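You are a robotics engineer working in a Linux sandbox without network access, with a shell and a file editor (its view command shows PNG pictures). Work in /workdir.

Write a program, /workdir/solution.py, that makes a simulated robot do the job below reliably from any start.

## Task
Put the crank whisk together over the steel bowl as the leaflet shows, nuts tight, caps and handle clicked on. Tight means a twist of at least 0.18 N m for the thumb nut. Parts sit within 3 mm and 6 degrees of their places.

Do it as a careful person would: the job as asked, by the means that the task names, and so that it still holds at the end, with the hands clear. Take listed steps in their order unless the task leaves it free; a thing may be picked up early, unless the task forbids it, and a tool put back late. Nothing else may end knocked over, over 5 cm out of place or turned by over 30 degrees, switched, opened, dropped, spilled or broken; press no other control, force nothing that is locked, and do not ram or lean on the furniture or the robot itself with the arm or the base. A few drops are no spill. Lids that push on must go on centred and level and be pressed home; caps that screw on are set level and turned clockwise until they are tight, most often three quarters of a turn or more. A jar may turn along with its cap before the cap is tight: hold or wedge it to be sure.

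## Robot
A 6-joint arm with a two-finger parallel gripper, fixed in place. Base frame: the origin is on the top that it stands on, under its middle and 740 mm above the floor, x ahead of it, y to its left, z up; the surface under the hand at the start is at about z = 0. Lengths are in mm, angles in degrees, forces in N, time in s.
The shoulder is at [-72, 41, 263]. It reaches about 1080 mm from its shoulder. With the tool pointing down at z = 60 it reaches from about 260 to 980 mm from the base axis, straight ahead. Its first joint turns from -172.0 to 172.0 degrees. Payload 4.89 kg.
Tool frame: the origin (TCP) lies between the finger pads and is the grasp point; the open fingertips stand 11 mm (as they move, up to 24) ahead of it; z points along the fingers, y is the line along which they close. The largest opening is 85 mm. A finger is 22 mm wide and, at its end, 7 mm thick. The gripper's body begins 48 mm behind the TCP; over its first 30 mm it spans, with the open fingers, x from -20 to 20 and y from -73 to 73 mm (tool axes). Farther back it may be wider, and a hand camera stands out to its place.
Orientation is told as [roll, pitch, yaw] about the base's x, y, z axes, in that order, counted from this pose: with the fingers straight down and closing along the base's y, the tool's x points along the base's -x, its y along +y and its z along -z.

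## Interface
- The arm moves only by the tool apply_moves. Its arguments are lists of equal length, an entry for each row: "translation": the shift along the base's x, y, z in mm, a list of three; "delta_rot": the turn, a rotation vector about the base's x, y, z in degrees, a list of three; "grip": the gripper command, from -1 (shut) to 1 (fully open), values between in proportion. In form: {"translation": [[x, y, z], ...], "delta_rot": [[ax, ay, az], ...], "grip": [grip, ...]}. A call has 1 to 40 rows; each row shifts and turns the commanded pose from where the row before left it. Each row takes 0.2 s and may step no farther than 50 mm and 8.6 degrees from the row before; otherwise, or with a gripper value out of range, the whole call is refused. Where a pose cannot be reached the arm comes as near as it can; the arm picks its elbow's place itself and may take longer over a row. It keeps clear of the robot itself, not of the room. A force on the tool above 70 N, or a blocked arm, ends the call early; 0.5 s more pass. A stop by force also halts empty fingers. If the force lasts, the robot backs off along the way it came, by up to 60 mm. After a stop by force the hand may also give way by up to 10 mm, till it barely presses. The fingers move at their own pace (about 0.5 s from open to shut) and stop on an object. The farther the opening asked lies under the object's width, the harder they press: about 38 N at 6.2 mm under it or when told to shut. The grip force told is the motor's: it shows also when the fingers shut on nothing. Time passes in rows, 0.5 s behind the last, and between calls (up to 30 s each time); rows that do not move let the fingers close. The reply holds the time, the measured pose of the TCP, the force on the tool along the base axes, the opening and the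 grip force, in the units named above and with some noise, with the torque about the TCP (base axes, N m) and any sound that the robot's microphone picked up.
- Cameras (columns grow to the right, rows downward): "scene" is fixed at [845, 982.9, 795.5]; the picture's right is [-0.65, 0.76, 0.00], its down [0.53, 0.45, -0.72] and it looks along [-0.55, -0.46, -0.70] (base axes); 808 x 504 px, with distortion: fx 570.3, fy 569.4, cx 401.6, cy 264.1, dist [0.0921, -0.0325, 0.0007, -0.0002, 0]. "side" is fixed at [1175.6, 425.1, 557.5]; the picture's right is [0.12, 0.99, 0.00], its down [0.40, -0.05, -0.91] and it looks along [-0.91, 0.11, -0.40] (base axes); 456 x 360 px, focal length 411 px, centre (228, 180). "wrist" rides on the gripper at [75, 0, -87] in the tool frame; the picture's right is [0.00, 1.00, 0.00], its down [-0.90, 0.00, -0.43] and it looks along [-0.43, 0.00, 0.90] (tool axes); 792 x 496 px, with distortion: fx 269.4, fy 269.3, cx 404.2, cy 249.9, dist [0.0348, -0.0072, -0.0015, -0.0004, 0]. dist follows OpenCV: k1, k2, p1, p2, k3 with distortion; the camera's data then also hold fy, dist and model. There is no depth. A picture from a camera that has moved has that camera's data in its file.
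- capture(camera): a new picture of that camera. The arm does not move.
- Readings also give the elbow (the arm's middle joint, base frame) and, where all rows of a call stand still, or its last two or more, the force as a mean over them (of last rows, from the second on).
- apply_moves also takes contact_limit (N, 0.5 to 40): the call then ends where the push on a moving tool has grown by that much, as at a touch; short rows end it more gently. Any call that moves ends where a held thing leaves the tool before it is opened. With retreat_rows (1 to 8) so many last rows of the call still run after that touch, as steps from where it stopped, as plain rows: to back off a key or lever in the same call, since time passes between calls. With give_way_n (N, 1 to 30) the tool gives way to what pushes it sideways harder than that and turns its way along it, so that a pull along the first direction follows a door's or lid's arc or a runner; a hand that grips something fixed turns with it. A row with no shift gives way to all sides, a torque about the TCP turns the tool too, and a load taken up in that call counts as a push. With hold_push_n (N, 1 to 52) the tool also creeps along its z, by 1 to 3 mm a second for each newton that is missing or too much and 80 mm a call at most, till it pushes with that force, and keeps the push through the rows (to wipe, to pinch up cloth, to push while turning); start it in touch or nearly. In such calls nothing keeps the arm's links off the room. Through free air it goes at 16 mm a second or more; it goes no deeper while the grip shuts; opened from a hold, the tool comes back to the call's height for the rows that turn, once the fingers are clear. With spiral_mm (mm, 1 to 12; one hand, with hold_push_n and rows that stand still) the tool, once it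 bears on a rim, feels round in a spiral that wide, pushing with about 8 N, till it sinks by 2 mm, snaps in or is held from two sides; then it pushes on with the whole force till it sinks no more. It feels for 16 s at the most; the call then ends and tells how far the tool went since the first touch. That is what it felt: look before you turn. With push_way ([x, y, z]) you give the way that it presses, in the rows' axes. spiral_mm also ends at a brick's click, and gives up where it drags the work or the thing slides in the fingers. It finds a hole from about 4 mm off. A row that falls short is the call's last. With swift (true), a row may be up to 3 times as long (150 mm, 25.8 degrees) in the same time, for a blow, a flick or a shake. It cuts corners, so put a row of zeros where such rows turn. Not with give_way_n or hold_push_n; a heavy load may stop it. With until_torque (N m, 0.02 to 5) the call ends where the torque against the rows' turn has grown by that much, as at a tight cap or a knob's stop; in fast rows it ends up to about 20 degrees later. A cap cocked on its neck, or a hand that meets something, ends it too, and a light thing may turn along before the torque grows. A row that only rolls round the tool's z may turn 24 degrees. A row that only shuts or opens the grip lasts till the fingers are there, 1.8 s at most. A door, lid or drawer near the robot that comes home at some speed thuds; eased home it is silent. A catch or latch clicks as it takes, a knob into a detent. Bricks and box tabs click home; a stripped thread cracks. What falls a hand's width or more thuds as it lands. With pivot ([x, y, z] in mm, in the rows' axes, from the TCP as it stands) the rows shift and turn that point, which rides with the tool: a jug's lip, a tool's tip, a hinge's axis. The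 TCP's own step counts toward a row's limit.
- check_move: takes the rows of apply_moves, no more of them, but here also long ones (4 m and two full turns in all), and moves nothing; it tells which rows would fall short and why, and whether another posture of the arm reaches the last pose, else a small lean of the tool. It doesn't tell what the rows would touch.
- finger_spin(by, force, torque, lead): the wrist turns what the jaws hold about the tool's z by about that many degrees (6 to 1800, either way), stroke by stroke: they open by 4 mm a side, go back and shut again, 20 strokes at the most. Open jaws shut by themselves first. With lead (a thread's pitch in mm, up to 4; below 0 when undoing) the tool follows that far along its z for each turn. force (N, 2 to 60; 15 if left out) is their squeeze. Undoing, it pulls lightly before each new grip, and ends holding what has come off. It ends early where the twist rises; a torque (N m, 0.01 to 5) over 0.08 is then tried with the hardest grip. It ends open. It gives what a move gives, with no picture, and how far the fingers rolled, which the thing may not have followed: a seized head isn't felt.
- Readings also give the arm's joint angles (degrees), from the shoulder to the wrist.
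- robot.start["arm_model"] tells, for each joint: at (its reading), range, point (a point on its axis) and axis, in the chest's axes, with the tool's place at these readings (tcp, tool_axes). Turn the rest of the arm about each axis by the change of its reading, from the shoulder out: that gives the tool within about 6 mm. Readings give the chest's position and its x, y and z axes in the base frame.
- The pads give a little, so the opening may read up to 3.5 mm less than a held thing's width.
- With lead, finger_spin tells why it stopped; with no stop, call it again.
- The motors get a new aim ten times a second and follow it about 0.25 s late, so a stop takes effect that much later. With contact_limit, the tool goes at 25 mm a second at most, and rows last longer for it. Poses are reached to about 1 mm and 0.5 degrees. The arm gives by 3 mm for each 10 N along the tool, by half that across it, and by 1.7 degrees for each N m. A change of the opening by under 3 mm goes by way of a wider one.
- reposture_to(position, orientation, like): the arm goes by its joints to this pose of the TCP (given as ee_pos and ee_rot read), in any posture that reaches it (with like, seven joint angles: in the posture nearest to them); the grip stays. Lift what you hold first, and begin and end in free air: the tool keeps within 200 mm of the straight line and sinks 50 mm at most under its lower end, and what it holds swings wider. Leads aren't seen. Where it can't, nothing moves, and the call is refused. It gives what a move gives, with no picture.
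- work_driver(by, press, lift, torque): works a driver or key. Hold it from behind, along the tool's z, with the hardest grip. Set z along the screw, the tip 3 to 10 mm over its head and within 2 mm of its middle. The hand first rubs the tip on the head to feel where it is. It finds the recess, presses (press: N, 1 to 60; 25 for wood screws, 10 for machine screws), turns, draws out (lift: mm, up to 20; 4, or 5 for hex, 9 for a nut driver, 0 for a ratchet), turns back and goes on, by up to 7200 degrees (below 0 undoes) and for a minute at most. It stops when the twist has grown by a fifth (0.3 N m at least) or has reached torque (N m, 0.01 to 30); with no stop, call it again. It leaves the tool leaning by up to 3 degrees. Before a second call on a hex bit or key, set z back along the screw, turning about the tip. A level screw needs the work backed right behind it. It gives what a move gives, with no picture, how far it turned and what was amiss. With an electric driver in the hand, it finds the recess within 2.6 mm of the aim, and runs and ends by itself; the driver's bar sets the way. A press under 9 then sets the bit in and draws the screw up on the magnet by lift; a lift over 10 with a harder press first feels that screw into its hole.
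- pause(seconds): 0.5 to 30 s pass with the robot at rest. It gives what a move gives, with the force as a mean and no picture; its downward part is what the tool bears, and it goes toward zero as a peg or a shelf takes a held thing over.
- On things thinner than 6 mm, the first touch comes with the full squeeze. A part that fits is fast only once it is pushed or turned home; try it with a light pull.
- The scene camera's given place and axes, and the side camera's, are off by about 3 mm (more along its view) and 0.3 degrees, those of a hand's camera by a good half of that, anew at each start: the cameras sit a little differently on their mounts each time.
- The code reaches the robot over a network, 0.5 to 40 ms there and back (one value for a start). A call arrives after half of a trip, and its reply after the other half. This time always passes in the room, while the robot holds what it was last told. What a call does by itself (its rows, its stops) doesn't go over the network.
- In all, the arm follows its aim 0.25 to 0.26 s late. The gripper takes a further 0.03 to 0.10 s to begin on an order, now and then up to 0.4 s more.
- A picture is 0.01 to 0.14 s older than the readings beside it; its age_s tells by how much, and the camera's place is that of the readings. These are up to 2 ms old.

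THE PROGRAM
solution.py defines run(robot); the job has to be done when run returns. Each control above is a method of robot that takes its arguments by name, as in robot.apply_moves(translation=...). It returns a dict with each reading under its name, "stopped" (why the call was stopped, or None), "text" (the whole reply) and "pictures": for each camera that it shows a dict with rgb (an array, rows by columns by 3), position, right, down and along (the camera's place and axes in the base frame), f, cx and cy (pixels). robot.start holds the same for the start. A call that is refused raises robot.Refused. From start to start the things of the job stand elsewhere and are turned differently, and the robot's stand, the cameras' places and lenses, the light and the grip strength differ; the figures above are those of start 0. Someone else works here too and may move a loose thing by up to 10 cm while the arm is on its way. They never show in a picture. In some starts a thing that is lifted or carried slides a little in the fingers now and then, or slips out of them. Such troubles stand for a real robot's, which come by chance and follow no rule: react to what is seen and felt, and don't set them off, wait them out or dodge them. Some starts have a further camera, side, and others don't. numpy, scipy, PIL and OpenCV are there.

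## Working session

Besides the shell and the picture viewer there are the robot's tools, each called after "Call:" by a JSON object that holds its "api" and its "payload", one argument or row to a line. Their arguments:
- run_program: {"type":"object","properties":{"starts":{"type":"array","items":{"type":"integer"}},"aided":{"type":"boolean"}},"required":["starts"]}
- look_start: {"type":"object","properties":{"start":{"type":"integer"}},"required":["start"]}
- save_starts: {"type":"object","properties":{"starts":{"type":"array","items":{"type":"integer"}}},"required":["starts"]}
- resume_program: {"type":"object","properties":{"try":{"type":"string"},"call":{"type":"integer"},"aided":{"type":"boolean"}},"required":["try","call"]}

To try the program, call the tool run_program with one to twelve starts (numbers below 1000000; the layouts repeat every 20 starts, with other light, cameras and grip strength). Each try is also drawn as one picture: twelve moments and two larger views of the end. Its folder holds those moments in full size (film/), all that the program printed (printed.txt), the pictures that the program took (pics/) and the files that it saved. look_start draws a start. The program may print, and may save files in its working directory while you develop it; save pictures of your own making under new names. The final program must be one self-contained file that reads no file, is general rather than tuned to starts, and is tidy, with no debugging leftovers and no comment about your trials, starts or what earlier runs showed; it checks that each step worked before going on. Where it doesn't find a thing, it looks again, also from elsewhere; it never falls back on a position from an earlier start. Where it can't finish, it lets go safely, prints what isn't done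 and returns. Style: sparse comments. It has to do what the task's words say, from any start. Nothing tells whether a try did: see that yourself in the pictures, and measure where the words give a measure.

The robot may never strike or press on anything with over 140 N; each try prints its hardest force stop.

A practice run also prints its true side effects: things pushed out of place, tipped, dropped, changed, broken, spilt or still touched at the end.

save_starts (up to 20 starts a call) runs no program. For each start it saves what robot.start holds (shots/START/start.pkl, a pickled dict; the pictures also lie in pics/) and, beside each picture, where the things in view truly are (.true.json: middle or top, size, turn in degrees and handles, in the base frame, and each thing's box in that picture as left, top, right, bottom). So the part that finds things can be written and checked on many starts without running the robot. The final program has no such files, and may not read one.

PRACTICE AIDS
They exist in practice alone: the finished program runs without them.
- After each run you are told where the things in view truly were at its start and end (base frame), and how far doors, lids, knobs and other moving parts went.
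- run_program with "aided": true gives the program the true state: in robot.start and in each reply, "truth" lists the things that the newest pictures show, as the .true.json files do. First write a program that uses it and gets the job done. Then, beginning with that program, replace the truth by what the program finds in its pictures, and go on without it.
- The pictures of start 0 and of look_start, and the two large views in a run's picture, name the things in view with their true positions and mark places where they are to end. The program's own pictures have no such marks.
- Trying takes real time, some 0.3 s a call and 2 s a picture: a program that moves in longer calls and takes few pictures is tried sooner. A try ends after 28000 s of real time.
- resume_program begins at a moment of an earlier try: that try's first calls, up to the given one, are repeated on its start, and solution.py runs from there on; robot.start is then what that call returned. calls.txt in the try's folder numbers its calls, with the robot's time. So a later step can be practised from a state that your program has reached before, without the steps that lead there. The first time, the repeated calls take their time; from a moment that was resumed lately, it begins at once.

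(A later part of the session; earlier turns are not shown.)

```bash
cd /workdir && cat src/g_scene.py
```

```text
# ---------------------------------------------------------------- knowing the table

LARGE = ("stand", "rack", "bowl", "bridge", "leaflet")
STOCK = [*LARGE, "funnel", "ring", "crank", "blue cap", "handle", *2 * ["gear", "whisk", "spacer", "nut", "cap"]]


class Scene:
    """Where the things are, and the looking that keeps this true."""

    def __init__(self, robot, arm):
        self.robot, self.arm = robot, arm
        self.lens = View(robot.start["pictures"]["wrist"], arm.tool, 85.0)
        self.mount = self.lens.mount = arm.tool.inverse() @ self.lens.fixed
        self.things, self.walls, self.tint, self.table, self.half = [], [], None, None, None
        self.fallen = {}  # kind: the way that the axis of the missing part pointed last

    @property
    def held(self):
        return self.arm.held

    def all(self, kind):
        return [thing for thing in self.things if thing.kind == kind]

    def solids(self, *without):
        return self.walls + [solid for thing in self.things if thing not in (self.held, *without) for solid in thing.solids]

    def cover(self, *without):
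        return [MOUNT_PLATE, *[solid for thing in self.things if thing not in without for solid in thing.cover]]

    def picture(self):
        reply = self.robot.capture(camera="wrist")
        view = View(reply["pictures"]["wrist"], self.arm.tool, self.arm.width, self.mount)
        keep(view, self, reply)  #D
        return view if self.tint is None else label_colours(view, self.tint)

    def tolls(self, lattice):
        """What passing each node costs: an empty hand keeps high, a load low and over bare table."""
        if self.held is None:
            return np.broadcast_to(np.maximum(165 - lattice.levels, 0) / 50, lattice.nodes.shape)
        offsets = np.array([tool.R @ self.held.seat.p for tool in lattice.spine])
        ground = flat(lattice.places[:, :, 0] + offsets[:, None]).reshape(-1, 3) + 8 * Z
        deep = [MOUNT_PLATE, *(rod(100, 0, 99).moved(bowl.pose) for bowl in self.all("bowl") if bowl is not self.held)]
        risky = (Obstacles(deep).distances(ground).min(0) < 25) | (np.abs(self.table.into(ground)[:, :2]) > self.half - 70).any(1)
        crowded = Obstacles(self.solids()).distances(ground).min(0) < 25
        return (8 * risky + 1.5 * crowded).reshape(len(offsets), -1, 1) + np.abs(lattice.levels - 70) / 60

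    def travel(self, goal, opening=None):
        """Takes the hand to a pose, slowly where it is tight; tells whether there was a way."""
        arm, solids = self.arm, self.solids()
        if posture(goal) is None:
            return False
        if opening is not None and (opening < arm.opening or Clearance(solids, opening).of_hand(arm.aim) > 4):
            arm.opening = opening
        lattice = Lattice(Clearance(solids, arm.opening) if self.held is None else
                          Clearance(solids, arm.width, self.held.seat.out(skin_of(self.held.kind))), arm.aim, goal)
        way = lattice.way(self.tolls(lattice))
        if way is None or way[1].min() < 8: log("   way", way and way[1].min())  #D
        if way is None or not arm.reaches(way[0]):
            return False
        arm.follow(way[0], np.clip(1.8 * way[1], 7, 36 if self.held is None else 26))
        if opening not in (None, arm.opening):
            arm.grip(opening)
        return True

    def view_from(self, tool):
        """A list with the picture from this pose, empty if the hand does not get there."""
        try:
            return [self.picture()] if self.travel(tool, 85) else []
        except Trouble as trouble:  #D
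            log("TROUBLE looking", str(trouble))  #D
            return []  #D
        except Trouble:
            return []

    def vantage(self, point, yaw, lean, distance):
        tool = tool_pose(ZERO, yaw, lean)
        camera = tool @ self.mount
        return tool.shifted(point - camera.p - distance * (turn(10 * camera.R[:, 0]) @ camera.axis))

    def inspect(self, points, centres, distance, most, *own):
        """Pictures that between them show the points from near by and from different sides."""
        options = [self.vantage(centre, yaw, lean, distance) for centre in centres for yaw in range(0, 360, 45) for lean in (0, 25)]
        options = [tool for tool in options if posture(tool) is not None]
        cover, sights, worth = self.cover(*own), [], []
        for tool in options:
            self.lens.tool = tool
            offset = points - self.lens.camera.p
            sights.append(unit(offset))
            worth.append(self.lens.shows(points, cover, 25) * np.minimum(distance / norm(offset), 1) ** 2)
        sights, worth, views = np.array(sights), np.array(worth), []
        clearance = Clearance(self.solids(), 85)
        while len(views) < most and worth.any():
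            now = posture(self.arm.aim)
            trips = [0 if now is None else np.abs(posture(tool) - now).max() for tool in options]
            best = np.argmax(worth.sum(1) / (1 + np.array(trips) / 600))
            seen = self.view_from(options[best]) if clearance.strain([options[best]]) < 1.2 else []
            if seen:
                views += seen
                worth *= 1 - worth[best] * (0.4 + 0.6 * np.exp(((sights * sights[best]).sum(-1) - 1) / 0.1))
            worth[best] = 0
        return views

    def overview(self):
        """High pictures round the place that the scene camera looks at."""
        camera = View(self.robot.start["pictures"]["scene"]).camera
        middle = camera.p - camera.axis * camera.p[2] / camera.axis[2]
        offset = flat(middle - SHOULDER)
        over = flat(SHOULDER) + unit(offset) * np.clip(norm(offset), 480, 620) + 420 * Z
        if not self.things:
            self.arm.follow([self.arm.aim.shifted(max(420 - self.arm.aim.p[2], 0) * Z)], 36)
        views = [view for yaw in (-135, -45, 45, 135) for view in self.view_from(tool_pose(over, bearing(offset) + yaw, 5))]
        if not views:
            raise Trouble("no way to a place to look from")
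        self.tint = table_tint(views, middle) if self.tint is None else self.tint
        views = [label_colours(view, self.tint) for view in views]
        for name in {"scene", "side"} & set(self.robot.start["pictures"]):
            view = View(self.robot.capture(camera=name)["pictures"][name])
            views.append(label_colours(view, table_tint([view], middle)))
        if self.table is None:
            self.table, self.half = Search(views, Pose(middle), (950, 950)).table()
        return views

    def raise_walls(self):
        """The room's walls stand at the table's edges behind the leaflet, where a sill juts out, and behind the bowl."""
        self.walls = []
        for thing in self.all("leaflet") + self.all("bowl"):
            place = self.table.into(thing.pose.p)[:2]
            axis = np.argmin(self.half - np.abs(place)) if not self.walls else 1 - axis
            spans = [(-1500, 1500), (-1500, 1500), (-100, 1500)]
            spans[axis] = sorted(np.sign(place[axis]) * (self.half[axis] + np.array([-30 if thing.kind == "leaflet" else -5, 300])))
            self.walls.append(box(*spans).moved(self.table))

    def survey(self):
        views = self.overview()
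        self.identify(Search(views, self.table, self.half), LARGE)
        if self.missing(LARGE):
            views += self.inspect_all(views, [])
            self.identify(Search(views, self.table, self.half, self.things), LARGE)
        if self.missing(("stand", "bowl", "bridge")):
            raise Trouble(f"not found: {', '.join(self.missing(LARGE))}")
        self.raise_walls()
        views += self.inspect_all(views, self.things)
        for attempt in range(3):
            bridge = self.loose("bridge")[0]
            close = self.inspect(bridge.pose.out(frame_of(60, 29, 12)), [bridge.pose.out(12 * Z)], 205, 4)
            if self.refine(bridge, close[-1:], 10) > 0.25:
                break
            self.seek(bridge)
        close = [view for view in close if (likeness(bridge, [view], self.cover(bridge)) or 0) > 0.7]
        self.refine(bridge, close)
        calibrate(self.mount, [view for view in views[::2] + close if view.tool], [bridge, *self.all("stand")])
        log("mount", self.mount.p)  #D
        for thing in self.things:
            if thing is not bridge:
                self.refine(thing, views + close, 12)
        self.identify(Search(views + close, self.table, self.half, self.things))
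        for whisk in self.all("whisk"):
            self.refine(whisk, self.look_at(whisk), 6)

    def inspect_all(self, views, known):
        """Closer pictures of every place that the given views do not show to be bare."""
        points = Search(views, self.table, self.half, known).doubtful()
        points = points[Obstacles([MOUNT_PLATE, *self.solids()]).distances(points).min(0) > 8]
        unknown = box((-1500, 1500), (-1500, 1500), (0, 150))
        self.walls.append(unknown)
        try:
            return self.inspect(points, np.unique(np.round(points / [130, 130, 10]), axis=0) * [130, 130, 10], 350, 8)
        finally:
            self.walls.remove(unknown)

    def missing(self, kinds=STOCK):
        return [kind for kind in dict.fromkeys(kinds) if len(self.all(kind)) < STOCK.count(kind)]

    def refine(self, thing, views, search=0.0, doubt=10.0):
        """Fits a thing that rests on the table to the nearest views; returns the share of its outline that is matched."""
        middle = thing.pose.out(LOOKS[thing.kind].inner)
        cover = self.cover(thing)
        views = [view for view in views if view.shows(middle, cover).mean() > 0.3]
        blur = [norm(view.camera.p - thing.pose.p) / view.focal[0] * (1 if view.tool else 3) for view in views]
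        views = [views[i] for i in np.argsort(blur)[:5] if blur[i] < min(blur) + 1.2]
        if not views or not len(thing.shape.edges):
            return 0.0
        turns = 60 < thing.pose.tilt < 150 or thing.kind in ("stand", "rack", "bridge", "crank")
        if thing.kind == "whisk" and len(views) > 2:
            pose, matched = self.fit_whisk(thing, views, cover, search)
        else:
            pose, matched = fit(thing.shape, thing.pose, views, SLIDE_TURN if turns else SLIDE, cover, search, doubt=doubt)
        if thing.kind == "crank":
            pose = fit(LEVER, pose, views, TURN, cover, 10, True)[0]
            pose, matched = fit(thing.shape, pose, views, SLIDE_TURN, cover, doubt=2)
        if matched > 0.25:
            thing.pose = pose
        return matched

    @staticmethod
    def fit_whisk(thing, views, cover, search):
        """A whisk may lean on something or hang; most often it lies flat, which is told more exactly."""
        pose, matched = fit(thing.shape, thing.pose, views, np.r_[SHIFT, swings(*thing.pose.R.T[:2])], cover, search)
        if pose.tilt > 70 and pose.p[2] < 36:
            lying = Pose(flat(pose.p) + whisk_height(LYING) * Z, resting("whisk", LYING, bearing(pose.axis)).R)
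            lying, share = fit(thing.shape, lying, views, SLIDE_TURN, cover, 3)
            log("   whisk", pose.tilt, pose.p[2], matched, share)  #D
            if share > matched - 0.08:
                return lying, share
        return pose, matched

    def look_at(self, thing, distance=200):
        points = thing.pose.out(thing.shape.edges[::4, 0])
        return self.inspect(points, [points.mean(0)], distance, 3, thing)

    def measure(self, thing, ways, poses=None, shape=None, search=4.0):
        """Fits a thing, from the likeliest of some poses, to close pictures from several sides; tells whether they show it."""
        views, cover = self.look_at(thing), self.cover(thing)
        fits = [fit(shape or thing.shape, pose, views, ways, cover, search, True) for pose in poses or [thing.pose] if views]
        pose, matched = max(fits, key=lambda item: item[1], default=(None, 0.0))
        log("  measure", thing.kind, views and pose.p - thing.pose.p, views and turn_vector(pose.R @ thing.pose.R.T), matched, len(views))  #D
        if matched > 0.3:
            thing.pose = pose
        return matched > 0.3

    def examine(self, thing, axis):
        """Finds out how a part lies that may have tumbled; in doubt its axis is taken to point as it did."""
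        views, cover = self.look_at(thing, 170), self.cover(thing)
        place = flat(thing.skin.mean(0)) + self.level_under(thing) * Z
        fits = [fit(thing.shape, rest.shifted(place), views, SLIDE_TURN, cover, 8) for rest in tumbles(thing.kind) if views]
        log("  examine", thing.kind, [(pose.tilt, m) for pose, m in sorted(fits, key=lambda item: -item[1])[:5]])  #D
        pose, matched = max(fits, key=lambda item: item[1] + 0.04 * item[0].axis @ axis, default=(None, 0.0))
        if matched > 0.33:
            thing.pose, thing.fell = pose, True
        return matched > 0.33

    def level_under(self, thing):
        """The height of the nearest level surface under a part's middle."""
        middle = thing.skin.mean(0)
        tops = [solid.pose.p[2] + solid.half[2] for other in self.things if other.kind in ("stand", "rack", "bridge") and other is not thing
                for solid in other.solids if not solid.round and Obstacles([solid]).gap(flat(middle)[None] + solid.pose.p[2] * Z) < 2]
        return max((top for top in tops if top < middle[2]), default=0.0)

    def candidates(self, search, kind, tumbled):
        if not tumbled:
            return search.candidates(kind, LOOKS[kind].rests, 10 if kind == "whisk" else 4)
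        found = [(thing, level) for level in (0, 18, 112, 145) for thing in search.candidates(
            kind, [rest.shifted(level * Z) for rest in tumbles(kind)], 10 if kind == "whisk" else 3)]
        return sorted((thing for thing, level in found if abs(self.level_under(thing) - level) < 12), key=lambda thing: -thing.score)

    def best_match(self, search, kind, tumbled):
        """The likeliest thing of a kind, fitted to the pictures, and how sure it is."""
        best, surest = None, 0.0
        for thing in self.candidates(search, kind, tumbled):
            matched = 0.6 if kind == "leaflet" else self.refine(thing, search.views, 12 if kind in LARGE else 6)
            sure = thing.score + (2 * matched - 0.5 if kind == "whisk" else max(matched, 0.5 * (kind in LARGE)))
            log("  candidate", kind, thing.pose.p, thing.pose.tilt, thing.score, matched)  #D
            if sure > surest:
                best, surest = thing, sure
            if sure > 1.1:
                break
        return best, surest

    def identify(self, search, kinds=STOCK, thorough=False):
        """Adds the missing things that the search shows, the plainest first."""
        for bar, anyhow in ((1.1, False), (0.75, False), (0.7, True))[:2 + thorough]:
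            for kind in self.missing(kinds):
                for attempt in range(3):
                    tumbled = anyhow or kind in self.fallen
                    thing, sure = self.best_match(search, kind, tumbled) if self.missing([kind]) else (None, 0)
                    if sure < bar:
                        break
                    self.things.append(thing)
                    search.explain(thing)
                    if tumbled and kind in TILTS and not self.examine(thing, self.fallen.get(kind, Z)):
                        self.things.remove(thing)
        self.fallen = {kind: axis for kind, axis in self.fallen.items() if self.missing([kind])}

    def forget_moved(self, views, middle, span):
        """Drops the loose parts near a place that the views no longer show there."""
        near = [thing for thing in self.things if thing.host is None and thing.kind not in ("leaflet", "stand", "rack")
                and norm(flat(thing.pose.p - middle)) < span]
        shares = [likeness(thing, views, self.cover(thing)) for thing in near]
        gone = [thing for thing, share in zip(near, shares) if share is not None and share < 0.35]
        log("  gone", [(thing.kind, share) for thing, share in zip(near, shares) if share is not None and share < 0.7])  #D
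        self.things = [thing for thing in self.things if thing not in gone]

    def seek(self, thing):
        """Looks round its last place for a part that is not there any more."""
        self.things.remove(thing)
        middle, span = flat(thing.pose.p) + 10 * Z, 150 + norm(LOOKS[thing.kind].inner[:, :2]).max()
        views = self.inspect(middle + sheet_of((-span, span), (-span, span), 0, 40), middle + 70 * circle(4), 330, 3)
        if views:
            self.forget_moved(views, middle, span)
            self.identify(Search(views, Pose(flat(middle)), (span + 50, span + 50), self.things), thorough=True)

    def loose(self, kind):
        """The parts of this kind that are not built in yet; looks all over the table if none is known."""
        for attempt in range(3):
            found = [thing for thing in self.all(kind) if thing.host is None]
            if found:
                return found
            if attempt < 2:
                views = self.overview()
                self.forget_moved(views, self.table.p, np.inf)
                views += self.inspect_all(views, self.things)
                self.identify(Search(views, self.table, self.half, self.things), thorough=True)
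        raise Missing(f"the {kind} is not to be found")
```

```bash
cd /workdir && cat src/h_plans.py src/z_debug.py
```

```text
# ---------------------------------------------------------------- choosing grasps

HOVER, POISE, MAKESHIFT = 65.0, 24.0, 12.0
# A grip gives the tool in the part's axes; one that costs MAKESHIFT or more is only good for moving the part aside.
Grip = collections.namedtuple("Grip", "tool width opening cost")
Plan = collections.namedtuple("Plan", "thing grip spin back lift cost")
LEANS = (0, 8, -8, 15, -15, 22, -22, 30, -30, 45, -45)


def grips_at(tool, width, cost):
    """A wide grip, and one for tight places."""
    return [Grip(tool, width, width + 18, cost), Grip(tool, width, width + 10, cost + 2)]


def pinch(width, floor, lean, yaw=0.0, centre=ZERO, cost=0.0):
    """Grips with the pads' lowest corner at the height floor of the part."""
    tool, sine = tool_pose(ZERO, yaw, lean), np.sin(np.radians(lean))
    tips = centre + (floor + 11 * abs(sine)) * Z + 12 * sine * heading(yaw)
    return grips_at(tool.shifted(tips - tip_ahead(width) * tool.axis), width, cost + abs(lean) / 12 + (lean > 0) * lean / 60)


def rolled(grip, roll):
    """The same grip from a hand that leans sideways."""
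    tips = Pose(grip.tool.out(tip_ahead(grip.width) * Z))
    tool = tips @ Pose(ZERO, turn(roll * heading(bearing(grip.tool.R[:, 1]) + 90))) @ tips.inverse() @ grip.tool
    lowest = tool.out(hand_skin(round(grip.opening))[0])[:, 2].min()
    return grip._replace(tool=tool.shifted(max(1.5 - lowest, 0) * Z), cost=grip.cost + MAKESHIFT + abs(roll) / 4)


def small_grips(width, floor, top_width, top_floor):
    plain = [grip for lean in LEANS for grip in pinch(width, floor, lean)]
    high = [grip for lean in LEANS for grip in pinch(top_width, top_floor, lean, cost=MAKESHIFT)]
    return plain + high + [rolled(grip, roll) for grip in plain + high if grip.opening < grip.width + 11 for roll in (-20, -10, 10, 20)]


def whisk_grips():
    def across(z, lean, width, beyond, cost):
        tool = tool_pose(z * Z, 0, lean)
        return grips_at(tool.shifted((beyond - tip_ahead(width)) * tool.axis), width, MAKESHIFT + cost + abs(abs(lean) - 90) / 20)

    slants = (0, 15, -15, 30, -30, 45, -45, 60, -60, 75, -75, 90, 110, 130)
    return ([grip for lean in slants for grip in pinch(9, 5.5 + max(lean - 90, 0) * 0.45, lean, cost=-abs(lean) / 20)]
            + [grip for lean in slants[:9] for grip in pinch(7, 17, lean, cost=6)]
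            + [grip for lean in (45, 60, 75, 90, 105, 120, 135) for side in (-1, 1) for grip in across(-31, side * lean, 7, 9, 0)]
            + [grip for lean in range(-120, 121, 15) for grip in across(1, lean, 50, 8, 3)]
            + [grip for lean in (45, 60, 75, 90, 105, 120, 135) for side in (-1, 1) for grip in across(-79, side * lean, 33, 8, 8)])


def rim_grip(lean, side):
    tool = Pose([98.5, 0, 103], turn(12 * Y) @ tool_pose(ZERO, 90 * side, lean).R)
    return Grip(tool, 2, 38, abs(lean) / 8)


def all_grips(kind):
    if kind == "ring":
        return [grip for lean in LEANS for yaw in (90, -90) for grip in pinch(12, 6, lean, yaw, 50 * X)]
    if kind == "bowl":
        return [rim_grip(lean, side) for lean in LEANS[:9] for side in (-1, 1)]
    if kind == "bridge":
        holes = [tool_pose(27 * Z, yaw) for yaw in (90, -90)]
        return ([Grip(tool, 41.5, 62, 0) for tool in holes]
                + [grip for lean in LEANS[:9] for yaw in range(0, 360, 45)
                   for grip in pinch(8, 30, lean, yaw, cost=5 if yaw % 180 == 90 else MAKESHIFT)])
    if kind == "crank":
        return ([grip for lean in LEANS for yaw in (0, 180) for grip in pinch(21.5, 16, lean, yaw)]
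                + [grip for lean in LEANS for yaw in (45, 135, 225, 315) for grip in pinch(55, 2.5, lean, yaw, cost=MAKESHIFT)]
                + [grip for lean in LEANS for yaw in range(0, 360, 30) for grip in pinch(6, 48, lean, yaw, CRANK_ARM * X, 2 * MAKESHIFT)])
    if kind == "funnel":
        return [grip for lean in LEANS for grip in pinch(58, 48, lean)]
    if kind == "whisk":
        return whisk_grips()
    return small_grips(*{"spacer": (22, 19, 22, 29), "nut": (28, 4.5, 28, 9), "gear": (27, 2.5, 18, 11), "cap": (16, 2.5, 16, 6),
                         "handle": (22.5, 14, 23, 23), "blue cap": (21, 2.5, 21, 7)}[kind])


HOLLOW = ("ring", "bowl", "bridge")
GIRTHS = {"spacer": [(22, 24)], "nut": [(28, 10)], "gear": [(27, 5), (18, 14)], "cap": [(16, 8)], "handle": [(23, 22)], "blue cap": [(21, 9)],
          "funnel": [(58, 57), (21, 12)]}


def symmetries(kind):
    return [Pose()] if kind in ("bridge", "crank") else spins(10)


def workable(kind, grips):
    """The grips in which the hand keeps off the part itself, the best first."""
    own = Obstacles(SHAPES[kind].solids)

    def clear(grip):
        fingers, hand = (grip.tool.out(points) for points in hand_skin(round(grip.opening)))
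        return kind in HOLLOW or min(own.gap(fingers), own.gap(hand)) > 0.3

    return sorted(filter(clear, grips), key=lambda grip: grip.cost)


@functools.lru_cache(maxsize=None)
def upright_grips(kind):
    return workable(kind, all_grips(kind))


def tipped(thing):
    return thing.kind in TILTS and thing.pose.tilt > 30


def grips_of(thing):
    """A part that has tipped over is taken aslant, so that it can be turned up again."""
    if not tipped(thing):
        return upright_grips(thing.kind)
    level, grips = thing.skin[:, 2].min(), []
    for rank, (width, z) in enumerate(GIRTHS[thing.kind]):
        centre, cost = thing.pose.out(z * Z), 2 * rank + MAKESHIFT * (thing.kind != "funnel")
        for yaw, lean in itertools.product((0, 180), (15, -15, 30, -30, 38, -38, 45, -45, 55, -55)):
            grips += pinch(width, max(level + 1.5, centre[2] - 9), lean, bearing(thing.pose.axis) + yaw, flat(centre), cost)
    return workable(thing.kind, [grip._replace(tool=thing.pose.inverse() @ grip.tool) for grip in grips])


def easiest_way_in(clearance, tool, thing=None):
    """The strain of the best straight way for the open hand to a pose at a thing, and where that way begins."""
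    if clearance.strain([tool]) == np.inf:
        return np.inf, HOVER * Z
    y = tool.R[:, 1]
    ways = [-tool.axis, unit(Z - y[2] * y)]
    if thing is not None and thing.kind not in HOLLOW:
        own = Obstacles(thing.solids)
        ways += [way for way in (turn(angle * y) @ ways[1] for angle in (25, -25, 50, -50, 75, -75))]
        ways = ways[:1] + [way for way in ways[1:] if all(own.gap(tool.shifted(step * way).out(points)) > 0.3 for step in (6, 15, 30)
                                                          for points in (clearance.fingers, clearance.hand))]
    best = np.inf, HOVER * ways[0]
    for cost, way in [(0.3 * rank, HOVER * way) for rank, way in enumerate(ways)] + [(2, 0.6 * HOVER * ways[0])]:
        if best[0] > cost + 1:
            strain = cost + clearance.strain([tool.shifted(share * way) for share in (1, 0.6, 0.3, 0.1, 0)])
            best = min(best, (strain, way), key=lambda item: item[0])
    return best


class Lifts:
    """Ways to take a thing out from among its neighbours without catching them, each a list of shifts."""
    WAYS = [[70 * Z]] + [[reach * heading(angle) + up * Z, reach * heading(angle) + 70 * Z]
                         for reach, up in ((14, 12), (25, 4), (45, 4), (80, 4)) for angle in range(0, 360, 30)]

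    def __init__(self, thing, others):
        self.points = thing.skin
        hangs = thing.pose.p[2] > 80 and thing.pose.tilt < 9
        self.ways = [[(125 if thing.kind == "whisk" else 70) * Z]] if hangs else self.WAYS
        self.around = Obstacles([solid for other in others for solid in other.solids
                                 if not hangs and Obstacles([solid]).gap(self.points) > -9])
        self.least, self.verdicts = min(self.around.gap(self.points), 1.5) - 1.2, {}

    def __iter__(self):
        for index, shifts in enumerate(self.ways):
            if index not in self.verdicts:
                steps = np.vstack([np.linspace(a, b, int(norm(b - a) / 4) + 2)[1:] for a, b in zip([ZERO, *shifts], shifts)])
                self.verdicts[index] = all(self.around.gap(self.points + step) > self.least for step in steps)
            if self.verdicts[index]:
                yield shifts


def passing(tool, shifts):
    return [tool.shifted(a + share * (b - a)) for a, b in zip([ZERO, *shifts], shifts) for share in (0.25, 0.5, 0.75, 1)]


def ranked(clearance, poses, grasp, slant=0.0):
    """The poses of a part at which the hand has room for this grasp, each with its strain, the easiest first."""
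    found = []
    for pose in poses:
        tool = pose @ grasp
        strain = clearance.strain([tool]) if tool.axis[2] < -0.05 else np.inf
        if strain < np.inf:
            found.append((strain + abs(posture(tool)[5]) / 300 + slant * abs(tool.R[2, 1]), pose))
    return sorted(found, key=lambda item: item[0])


def placings(scene, thing, grasp, opening, seats, entry, turning, most):
    """The poses of the part at which it can be set down and let go, each with its strain, the easiest first."""
    clearance, found = Clearance(scene.solids(thing), opening), []
    for strain, pose in ranked(clearance, [seat @ spin for seat in seats for spin in symmetries(thing.kind)], grasp, 3):
        tool = pose @ grasp
        strain += clearance.strain([tool.shifted(rise * Z) for rise in (entry + POISE + 5, entry / 2 + 10, 8)])
        if strain < np.inf and turning:
            strain += clearance.strain([pose @ upright(ZERO, angle) @ grasp for angle in np.linspace(-turning, turning, 7)])
        if strain < np.inf:
            strain += easiest_way_in(clearance, tool)[0]
        if strain < np.inf:
            found.append((strain / 2, pose))
        if len(found) == most:
            break
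    return sorted(found, key=lambda item: item[0])


def choose(scene, thing, grips, seats, entry=0.0, turning=0.0, barred=(), without=()):
    """The best way to take a thing with one of the grips so that it can be set on one of the seats, or None."""
    others = [other for other in scene.things if other not in (thing, *without)]
    solids, cover, ways_up, best = scene.solids(thing, *without), scene.cover(thing, *without), Lifts(thing, others), None
    for grip in grips:
        if not any(ways_up) or best and grip.cost + 1.5 >= best.cost:
            break
        opened, shut, takes = Clearance(solids, grip.opening), Clearance(solids, grip.width), []
        for strain, pose in ranked(opened, [thing.pose @ spin for spin in symmetries(thing.kind)], grip.tool, 3 * (thing.kind != "bowl")):
            tool = pose @ grip.tool
            if any(alike(tool, other) for other in barred):
                continue
            way_in, back = easiest_way_in(opened, tool, thing)
            lift = way_in < np.inf and next((shifts for shifts in ways_up if shut.strain(passing(tool, shifts)) < np.inf), None)
            if lift:
                blind = hidden_by(cover, thing.pose.out(LOOKS[thing.kind].inner), (tool.shifted(back) @ scene.mount).p).mean()
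                takes.append((grip.cost + 0.7 * (strain + way_in) + 3 * blind + len(lift) - 1, thing.pose.inverse() @ pose, back, lift))
            if len(takes) == 4:
                break
        if takes:
            cost, spin, back, lift = min(takes, key=lambda take: take[0])
            if not best or cost < best.cost:
                places = placings(scene, thing, grip.tool, grip.width + 10, seats, entry, turning, 2)
                if places:
                    best = cheapest([best, Plan(thing, grip, spin, back, lift, cost + 0.5 * places[0][0])])
    return best


def cheapest(plans):
    return min(filter(None, plans), key=lambda plan: plan.cost, default=None)


def alike(a, b):
    return norm(a.p - b.p) < 25 and norm(turn_vector(a.R @ b.R.T)) < 20


def righted(kind, tilt):
    """The tilt at which to set a part down: one that has tipped over is turned up by a quarter turn."""
    return LYING if kind == "whisk" else tilt - 90 if tilt > 110 else 0


def free_spots(scene, thing, tilt):
    """Poses on bare table, in easy reach, for setting a part down."""
    points = scene.table.out(sheet_of(*[(90 - half, half - 90) for half in scene.half], 15, 35))
    room = Obstacles([MOUNT_PLATE, *scene.solids(thing)]).distances(points).min(0)
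    radius = norm(flat(points - SHOULDER))
    worth = np.minimum(room, 130) - 0.5 * np.maximum(np.abs(radius - 580) - 130, 0) - 0.03 * norm(points - thing.pose.p)
    yaws = (90, 150, 30) if 10 < tilt < 170 else range(0, 360, 45) if thing.kind in ("crank", "bridge") else [0]
    spots = []
    for _ in range(2):
        best = flat(points[worth.argmax()])
        worth[norm(flat(points) - best) < 90] = -np.inf
        spots += [resting(thing.kind, tilt, bearing(SHOULDER - best) + yaw).shifted(best + 10 * thing.fell * Z) for yaw in yaws]
    return spots


import pickle, time  #D
DEBUG = {"n": 0, "calls": 0}  #D
#D
#D
def log(*items):  #D
    def text(x):  #D
        if isinstance(x, (float, np.floating)): return f"{x:.2f}"  #D
        if isinstance(x, np.ndarray): return "[" + " ".join(f"{v:.1f}" for v in x.ravel()) + "]"  #D
        if isinstance(x, (list, tuple)): return "(" + " ".join(map(text, x)) + ")"  #D
        return str(x)  #D
    with open("log.txt", "a") as f: print(*map(text, items), file=f)  #D
#D
#D
def note(reply):  #D
    DEBUG["calls"] += 1  #D
    with open("replies.txt", "a") as f: print(DEBUG["calls"], reply["text"].replace("\n", " | "), file=f)  #D
    sounds = [line for line in reply["text"].splitlines() if any(w in line for w in ("sound", "heard", "click", "thud", "crack"))]  #D
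    if reply["stopped"] or sounds: log("   ! call", DEBUG["calls"], str(reply["stopped"]).split(";")[0][:110], *sounds)  #D
#D
#D
def keep(view, scene, reply):  #D
    DEBUG["n"] += 1  #D
    log(f"   pic {DEBUG['n']}")  #D
    pickle.dump(dict(tool=(view.tool.p, view.tool.R), width=view.width, mount=(view.mount.p, view.mount.R), focal=view.focal, centre=view.centre, dist=view.dist, png=cv2.imencode(".png", view.rgb)[1], state=state(scene), truth=reply.get("truth"), time=scene.arm.reply["time_s"]), open(f"p{DEBUG['n']:03d}.pkl", "wb"))  #D
#D
#D
def state(scene):  #D
    hosts = [None if t.host is None else -1 if t.host is scene.arm else scene.things.index(t.host) for t in scene.things]  #D
    return dict(things=[(t.kind, t.pose.p, t.pose.R, h) for t, h in zip(scene.things, hosts)], tint=scene.tint, half=scene.half, table=None if scene.table is None else (scene.table.p, scene.table.R))  #D
#D
#D
def dump(scene):  #D
    import resource  #D
    log("END", scene.arm.reply["time_s"], time.process_time(), resource.getrusage(resource.RUSAGE_SELF).ru_maxrss // 1000, "MB")  #D
    pickle.dump(state(scene), open("end.pkl", "wb"))  #D
#D
#D
DROPS = []  #D
#D
#D
def test_drop(job):  #D
    kind, tilt, height = DROPS.pop(0)  #D
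    arm, scene, thing = job.arm, job.scene, job.arm.held  #D
    log("TEST DROP", kind, tilt, height)  #D
    spots = [spot.shifted(height * Z) for spot in free_spots(scene, thing, tilt)]  #D
    if job.carry(spots, 0) is None: log("   no way to drop"); return  #D
    job.safe = None  #D
    arm.lost = arm.let_go(None)  #D
    arm.grip(arm.width + 25)  #D
    raise Trouble("test drop")  #D
```

```bash
cd /workdir && cat src/i_job.py
```

```text
# ---------------------------------------------------------------- the job

# How far over its seat a part first meets its host, the push that seats it, and the way it must still be screwed down.
Joint = collections.namedtuple("Joint", "entry force thread clicks", defaults=(0.0, False))
JOINTS = {"ring": Joint(5, 6), "bowl": Joint(12, 6), "spacer": Joint(65, 8), "bridge": Joint(25, 8), "nut": Joint(13, 6, thread=8),
          "whisk": Joint(99, 6), "gear": Joint(28, 6), "cap": Joint(10, 6, clicks=True), "funnel": Joint(28, 6), "crank": Joint(57, 8),
          "handle": Joint(18, 6, clicks=True), "blue cap": Joint(12, 6, clicks=True)}
ORDER = ["ring", "bowl", "spacer", "spacer", "bridge", "nut", "nut", "whisk", "whisk", "gear", "gear", "cap", "cap", "funnel", "crank",
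         "handle", "blue cap"]
TURNING = {"nut": 90.0, "gear": 35.0}
NUT_TORQUE, NUT_PITCH = 0.28, 1.25
AWKWARD = 10.0


class Job:
    def __init__(self, robot):
        self.robot, self.arm = robot, Arm(robot)
        self.scene = Scene(robot, self.arm)
        self.mishaps = (Trouble, robot.Refused)
        self.grip, self.tilt, self.safe, self.done = None, 0.0, None, 0
        self.barred, self.located, self.holds = [], set(), {}

    def assemble(self):
        self.scene.survey()
        stand = self.scene.all("stand")[0]
        self.located.add(stand)
        self.install("ring", stand, Pose(18 * Z))
        bowl = self.install("bowl", stand, Pose(18 * Z))
        self.adjust(bowl, bowl, self.bowl_correction)
        for side in (-1, 1):
            self.install("spacer", stand, Pose([side * POST, 0, 93]))
        bridge = self.install("bridge", stand, upright(133 * Z, 0 if stand.pose.into(SHOULDER)[1] < 0 else 180))
        for side in (-1, 1):
            self.install("nut", stand, Pose([side * POST, 0, 145]))
        whisks = [self.install("whisk", bridge, Pose([side * SPINDLE, 0, 12])) for side in (-1, 1)]
        for whisk in whisks:
            self.install("gear", whisk, Pose(4 * Z))
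        for whisk in whisks:
            self.install("cap", whisk, Pose(22 * Z))
        self.install("funnel", bridge, Pose([0, TAB, -16]))
        crank = self.install("crank", bridge, Pose(16 * Z))
        handle = self.install("handle", crank, Pose([CRANK_ARM, 0, 45]))
        self.install("blue cap", bridge, Pose(61 * Z))
        self.adjust(crank, handle, self.crank_correction)

    def install(self, kind, host, seat):
        self.barred = []
        for attempt in range(12):
            log("==", kind, attempt, self.arm.reply["time_s"], time.process_time())  #D
            try:
                self.recover(host.pose @ seat)
                if host not in self.located:
                    self.locate(host)
                thing = self.fetch(kind, host.pose @ seat)
                self.build_in(thing, host, seat)
                self.done += 1
                return thing
            except self.mishaps as mishap:
                log("TROUBLE", str(mishap))  #D
                reason = mishap
        raise Trouble(f"the {kind} could not be built in: {reason}")

    def recover(self, goal=None):
        """Backs out of whatever went wrong; sets down a held part, or looks for one that fell."""
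        arm = self.arm
        if self.safe is not None:
            safe, self.safe = self.safe, None
            arm.follow([safe], 8)
        if arm.held is not None:
            self.set_down()
        if arm.lost is not None and goal is not None:
            thing, arm.lost = arm.lost, None
            if not self.fell_into_place(thing, goal):
                self.scene.fallen[thing.kind] = thing.pose.axis
                self.scene.seek(thing)

    def fell_into_place(self, thing, goal):
        """Whether a part that was let go over its seat is now on it or part of the way down."""
        if norm(flat(thing.pose.p - goal.p)) > 15:
            return False
        poses = [Pose(goal.p + height * Z, thing.pose.R) for height in np.arange(0, JOINTS[thing.kind].entry, 7)]
        thing.pose = poses[0]
        return self.scene.measure(thing, slides(Z), poses) and self.in_sight(thing, self.scene.picture())

    def leave(self):
        """Ends with an empty hand, clear of everything."""
        for attempt in range(3):
            try:
                self.recover()
                any(self.scene.travel(self.arm.aim.shifted(rise * Z)) for rise in (90, 45))
                return
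            except self.mishaps:
                continue

    # ------------------------------------------------------------ taking and setting down

    def plan_to_build(self, thing, goal):
        grips = [grip for grip in grips_of(thing) if grip.cost < MAKESHIFT and (thing.kind != "nut" or grip.tool.axis[2] < -0.999)]
        return choose(self.scene, thing, grips, [goal], JOINTS[thing.kind].entry, TURNING.get(thing.kind, 0), self.barred)

    def plan_to_move(self, things, without=()):
        return cheapest(choose(self.scene, thing, grips_of(thing), free_spots(self.scene, thing, righted(thing.kind, thing.pose.tilt)),
                               0, 0, self.barred, without) for thing in things)

    def plan_to_clear(self, things, moved):
        """A way to move the nearest loose part that makes it harder to get at one of these things."""
        def distance(other):
            return min(norm(flat(other.pose.p - thing.pose.p)) for thing in things)

        near = [other for other in self.scene.things
                if other.host is None and other.kind in JOINTS and other not in moved and 0 < distance(other) < 190]
        free = self.plan_to_move(things, near)
        if free is None:
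            return None
        tool = free.thing.pose @ free.spin @ free.grip.tool
        way = passing(tool, [free.back]) + passing(tool, free.lift) + [tool]
        hand = np.vstack([pose.out(points) for pose in way for points in (*hand_skin(round(free.grip.opening)),
                                                                          free.grip.tool.into(skin_of(free.thing.kind)))])
        gaps = {other: Obstacles(other.solids).gap(hand) for other in near}
        plans = (self.plan_to_move([other]) for other in sorted(near, key=gaps.get)[:2] if gaps[other] < 12)
        return next(filter(None, plans), None)

    def next_move(self, things, goal, moved):
        """A plan to build one of the things in, or else to move it or a neighbour; tells which of the two it is."""
        direct = cheapest(self.plan_to_build(thing, goal) for thing in things)
        if direct and direct.cost < AWKWARD:
            return direct, True
        things = [thing for thing in things if tipped(thing) or thing not in moved]
        aside = self.plan_to_move(things)
        if things and not (aside and aside.cost - aside.grip.cost < AWKWARD):
            aside = cheapest([aside, self.plan_to_clear(things, moved)])
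        return (direct, True) if direct and not (aside and aside.cost + 2 < direct.cost) else (aside, False)

    def fetch(self, kind, goal):
        """Takes a loose part in a way that suits its seat; first makes room or moves it if there is no good way."""
        moved = []
        for attempt in range(6):
            plan, direct = self.next_move(self.scene.loose(kind), goal, moved)
            if plan is None:
                break
            self.pick(plan)
            if direct:
                return plan.thing
            self.set_down()
            moved.append(plan.thing)
        self.barred = []
        self.scene.seek(self.scene.loose(kind)[0])
        raise Trouble("no way to take it")

    def in_sight(self, thing, view):
        share = likeness(thing, [view], self.scene.cover(thing))
        log("   share", share or -1.0)  #D
        return share is None or share > 0.5

    def confirm(self, thing):
        """Makes sure that a loose part is where it is taken to be."""
        scene = self.scene
        view, before = scene.picture(), thing.pose
        matched = scene.refine(thing, [view], 5, doubt=4)
        log("  confirm", thing.pose.p, thing.pose.p - before.p, matched)  #D
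        share = likeness(thing, [view], scene.cover(thing))
        if share is not None and (share < 0.5 or matched < 0.25):
            if thing.fell:
                scene.fallen[thing.kind] = thing.pose.axis
            scene.seek(thing)
            raise Trouble("it is not where it was")

    def pick(self, plan):
        arm, thing, self.grip = self.arm, plan.thing, plan.grip
        log("  plan", thing.kind, thing.pose.tilt, angle_between(plan.grip.tool.axis, -Z), plan.grip.width, plan.grip.opening, plan.cost, plan.lift)  #D
        tool = thing.pose @ plan.spin @ plan.grip.tool
        if not (self.scene.travel(tool.shifted(plan.back), plan.grip.opening) and arm.reaches([tool])):
            self.barred.append(tool)
            raise Trouble("no way there")
        self.confirm(thing)
        thing.pose = thing.pose @ plan.spin
        tool, self.tilt = thing.pose @ plan.grip.tool, thing.pose.tilt
        self.safe = tool.shifted(plan.back)
        arm.settle(self.safe, 1.5)
        if not arm.feel(tool.shifted(0.03 * plan.back), 12):
            self.barred.append(tool)
            raise Trouble("the hand met something")
        arm.settle(tool, 0.7)
        arm.grip(0)
        if not self.take_hold(thing, tool):
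            arm.grip(plan.grip.opening)
            raise Trouble("the grasp missed")
        self.safe = tool.shifted(plan.lift[-1])
        if not all(arm.feel(tool.shifted(shift), 15) for shift in plan.lift):
            self.barred.append(tool)
            arm.feel(tool, 8)
            self.release(None)
            raise Trouble("it is caught")
        self.safe = None
        if DROPS and DROPS[0][0] == thing.kind: test_drop(self)  #D

    def take_hold(self, thing, tool):
        """Notes how the part sits in the shut fingers, if they have it as planned."""
        arm, grip = self.arm, self.grip
        log("  width", arm.width, grip.width)  #D
        if abs(arm.width - grip.width + 0.5) > (4 if grip.cost < MAKESHIFT else 9) or arm.width < 0.6:
            return False
        pose = arm.tool @ grip.tool.inverse().shifted(arm.tool.into(tool.p) * (X + Z))
        level = slides(unit(cross(Z, arm.tool.R[:, 1])))
        seen, matched = fit(thing.shape, pose, [self.scene.picture()], level, self.scene.cover(thing), 6, True, 1.0)
        log("   held", (seen.p - pose.p) @ arm.tool.R, matched)  #D
        thing.pose = seen if matched > 0.45 else pose
        if norm(thing.pose.p - pose.p) > 4:
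            return False
        thing.hand_over(arm)
        arm.held = thing
        return True

    def regard(self):
        """Measures whether the held part has slid down between the fingers."""
        thing = self.arm.held
        pose, matched = fit(thing.shape, thing.pose, [self.scene.picture()], slides(Z), self.scene.cover(thing), 9, True)
        log("  in hand", pose.p[2] - thing.pose.p[2], matched)  #D
        if matched > 0.45 and norm(pose.p - thing.pose.p) > 1.2:
            thing.pose = pose

    def carry(self, seats, entry, turning=0.0):
        """Takes the held part over the handiest of the seats; returns its pose there, or None if there is no way."""
        thing = self.arm.held
        for strain, pose in placings(self.scene, thing, self.grip.tool, self.grip.width + 10, seats, entry, turning, 8):
            if self.scene.travel(pose.shifted((entry + POISE) * Z) @ thing.seat.inverse()):
                self.safe = self.arm.aim
                self.regard()
                return pose
        return None

    def release(self, host):
        arm = self.arm
        thing = arm.let_go(host)
        roomy = Clearance(self.scene.solids(thing), self.grip.opening).of_hand(arm.tool) > 1
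        arm.grip(self.grip.opening if roomy else self.grip.width + 10)
        self.withdraw(thing)

    def withdraw(self, thing):
        arm = self.arm
        self.safe = arm.aim.shifted(easiest_way_in(Clearance(self.scene.solids(thing), arm.opening), arm.aim, thing)[1])
        arm.follow([self.safe], 12)
        self.safe = None

    def set_down(self):
        """Puts the held part on bare table: as it should stand if the grasp allows that, else as it is held."""
        arm, scene, thing = self.arm, self.scene, self.arm.held
        rest = self.carry(free_spots(scene, thing, righted(thing.kind, self.tilt)), 0) or self.carry(free_spots(scene, thing, self.tilt), 0)
        if rest is None:
            raise Trouble("no way to a free spot")
        arm.feel(rest.shifted(6 * Z) @ thing.seat.inverse(), 8)
        arm.press(4, 10)
        arm.ease()
        self.release(None)
        thing.pose = Pose(flat(thing.pose.p) + resting(thing.kind, rest.tilt, 0).p[2] * Z, rest.R)
        if not (thing.fell and thing.kind in TILTS and scene.examine(thing, rest.axis)):
            self.confirm(thing)

    # ------------------------------------------------------------ building in

    def locate(self, host):
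        """Measures a part that others are to go on."""
        self.located.add(host)
        if host.kind == "crank":
            self.scene.measure(host, TURN, [host.pose @ spin for spin in spins(15)], LEVER, 10)
        else:
            self.scene.measure(host, SLIDE if host.kind == "whisk" else SLIDE_TURN, search=8)

    def build_in(self, thing, host, seat):
        arm, joint = self.arm, JOINTS[thing.kind]
        goal = self.carry([host.pose @ seat], joint.entry, TURNING.get(thing.kind, 0))
        if goal is None:
            raise Trouble("no way to its place")
        seat = host.pose.inverse() @ goal
        for attempt in range(2):
            start = (goal @ thing.seat.inverse()).shifted((joint.entry + 7) * Z)
            if arm.feel(start, 8):
                arm.settle(start)
            if self.lower(thing, goal, joint, 3 + 2 * attempt):
                break
            arm.follow([arm.aim.shifted((self.safe.p[2] - arm.aim.p[2]) * Z), self.safe], 6)
            self.regard()
        else:
            self.located.discard(host)
            self.set_down()
            if thing.fell and joint.clicks:
                thing.pose = resting(thing.kind, 180, 0).shifted(flat(thing.pose.p))
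            raise Trouble("it does not go in")
        arm.ease()
        self.holds[thing] = self.grip._replace(tool=host.pose.inverse() @ arm.tool)
        if joint.thread:
            self.tighten(thing, goal)
        else:
            self.release(None)
        thing.host, thing.seat = host, seat
        if not self.in_sight(thing, self.scene.picture()) and not self.scene.measure(thing, SLIDE):
            thing.hand_over(None)
            arm.lost = thing
            raise Trouble("it did not stay in its place")

    def lower(self, thing, goal, joint, spiral):
        """Lets the held part down to its seat by feel; tells whether it is home."""
        arm, close = self.arm, min((joint.entry - joint.thread) / 2, 4.5)
        arm.heard = ""

        def left():
            return thing.pose.p[2] - goal.p[2] - joint.thread

        def clicked():
            return joint.clicks and arm.heard.rfind("snap") > arm.heard.rfind("pop")

        for stage in range(4):
            before = np.inf
            while -6 < left() < before - 2 and not clicked():
                before = left()
                arm.press(joint.force, int(np.clip(before, 0, 75) / 3) + 4)
                log("   at", thing.pose.p - goal.p, np.array(arm.reply["force"]))  #D
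            before = left()
            if before < close or clicked():
                break
            if thing.kind == "gear" and 11 < before < 21:
                axis, start = Pose(thing.pose.p), arm.aim
                angles = [*np.arange(2, 33, 2.0), *np.arange(24, -33, -2.0)][:40]
                arm.send([axis @ upright(ZERO, angle) @ axis.inverse() @ start for angle in angles],
                         hold_push_n=joint.force, push_way=[0, 0, -1])
            else:
                arm.press(joint.force, spiral_mm=spiral)
            log("   felt", thing.pose.p - goal.p, np.array(arm.reply["force"]))  #D
            if left() > before - 1.5:
                wedged = "held from two sides" in (arm.reply["stopped"] or "")
                self.regard()
                close += 3 * (wedged and joint.entry - joint.thread > 10)
                break
        if not clicked() and (norm(flat(thing.pose.p - goal.p)) > 4.5 or not -7 < left() < close):
            return False
        for force in (10, 14, 19) if joint.clicks else ():
            if not clicked():
                arm.press(force, 6)
                log("   push", force, thing.pose.p - goal.p, np.array(arm.reply["force"]))  #D
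        return clicked() or not joint.clicks

    def tighten(self, thing, goal):
        arm, top = self.arm, self.arm.tool.p[2]
        arm.let_go(None)
        arm.heard = ""
        for attempt in range(5):
            if "rose to the torque" not in arm.heard:
                arm.take(self.robot.finger_spin(by=1800, force=15, torque=NUT_TORQUE, lead=NUT_PITCH))
                log("   spun", top - arm.tool.p[2], arm.width)  #D
        thing.pose = thing.pose.shifted((arm.tool.p[2] - top) * Z)
        tight = "rose to the torque" in arm.heard and thing.pose.p[2] - goal.p[2] < 4.5
        arm.grip(max(arm.width, 42))
        self.withdraw(thing)
        if not tight:
            raise Trouble("it does not run down tight")

    # ------------------------------------------------------------ the last bit

    def bowl_correction(self, bowl):
        if self.scene.measure(bowl, SLIDE, search=6) and norm(flat(bowl.seat.p)) > 1.5:
            return bowl.host.pose @ Pose(bowl.seat.p * Z, bowl.seat.R)
        return None

    def crank_correction(self, crank):
        self.locate(crank)
        return crank.host.pose @ Pose(crank.seat.p) if abs(crank.seat.yaw) > 2.5 else None

    def adjust(self, thing, handle, correction):
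        """Takes hold again where the hand let go and moves a built-in part to the pose that correction asks for, if any."""
        arm = self.arm
        for attempt in range(3):
            try:
                self.recover()
                goal = correction(thing)
                log("  adjust", thing.kind, thing.seat.p, thing.seat.yaw)  #D
                if goal is None:
                    return
                self.grip = self.holds[handle]
                tool = handle.host.pose @ self.grip.tool
                if not self.scene.travel(tool.shifted(-50 * tool.axis), self.grip.opening):
                    return
                self.safe = arm.aim
                if arm.feel(tool, 10):
                    arm.settle(tool)
                    arm.grip(0)
                    grasp = thing.pose.inverse() @ arm.tool
                    way = [pose @ grasp for pose in line(thing.pose, goal)]
                    arm.follow([pose.shifted((thing is handle) * Z) for pose in way], 2, contact_limit=10)
                    arm.settle(way[-1], 0.4)
                    thing.pose = goal
                    self.holds[handle] = self.grip._replace(tool=handle.host.pose.inverse() @ arm.tool)
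            except self.mishaps as mishap:
                log("TROUBLE", str(mishap))  #D
            if self.safe is not None:
                arm.grip(self.grip.opening)


def run(robot):
    job = Job(robot)
    try:
        job.assemble()
    except (Trouble, Missing, robot.Refused) as trouble:
        print(f"Stopped, as {trouble}. Not built in: {', '.join(ORDER[job.done:])}.")
    finally:  #D
        dump(job.scene)  #D
    job.leave()
```

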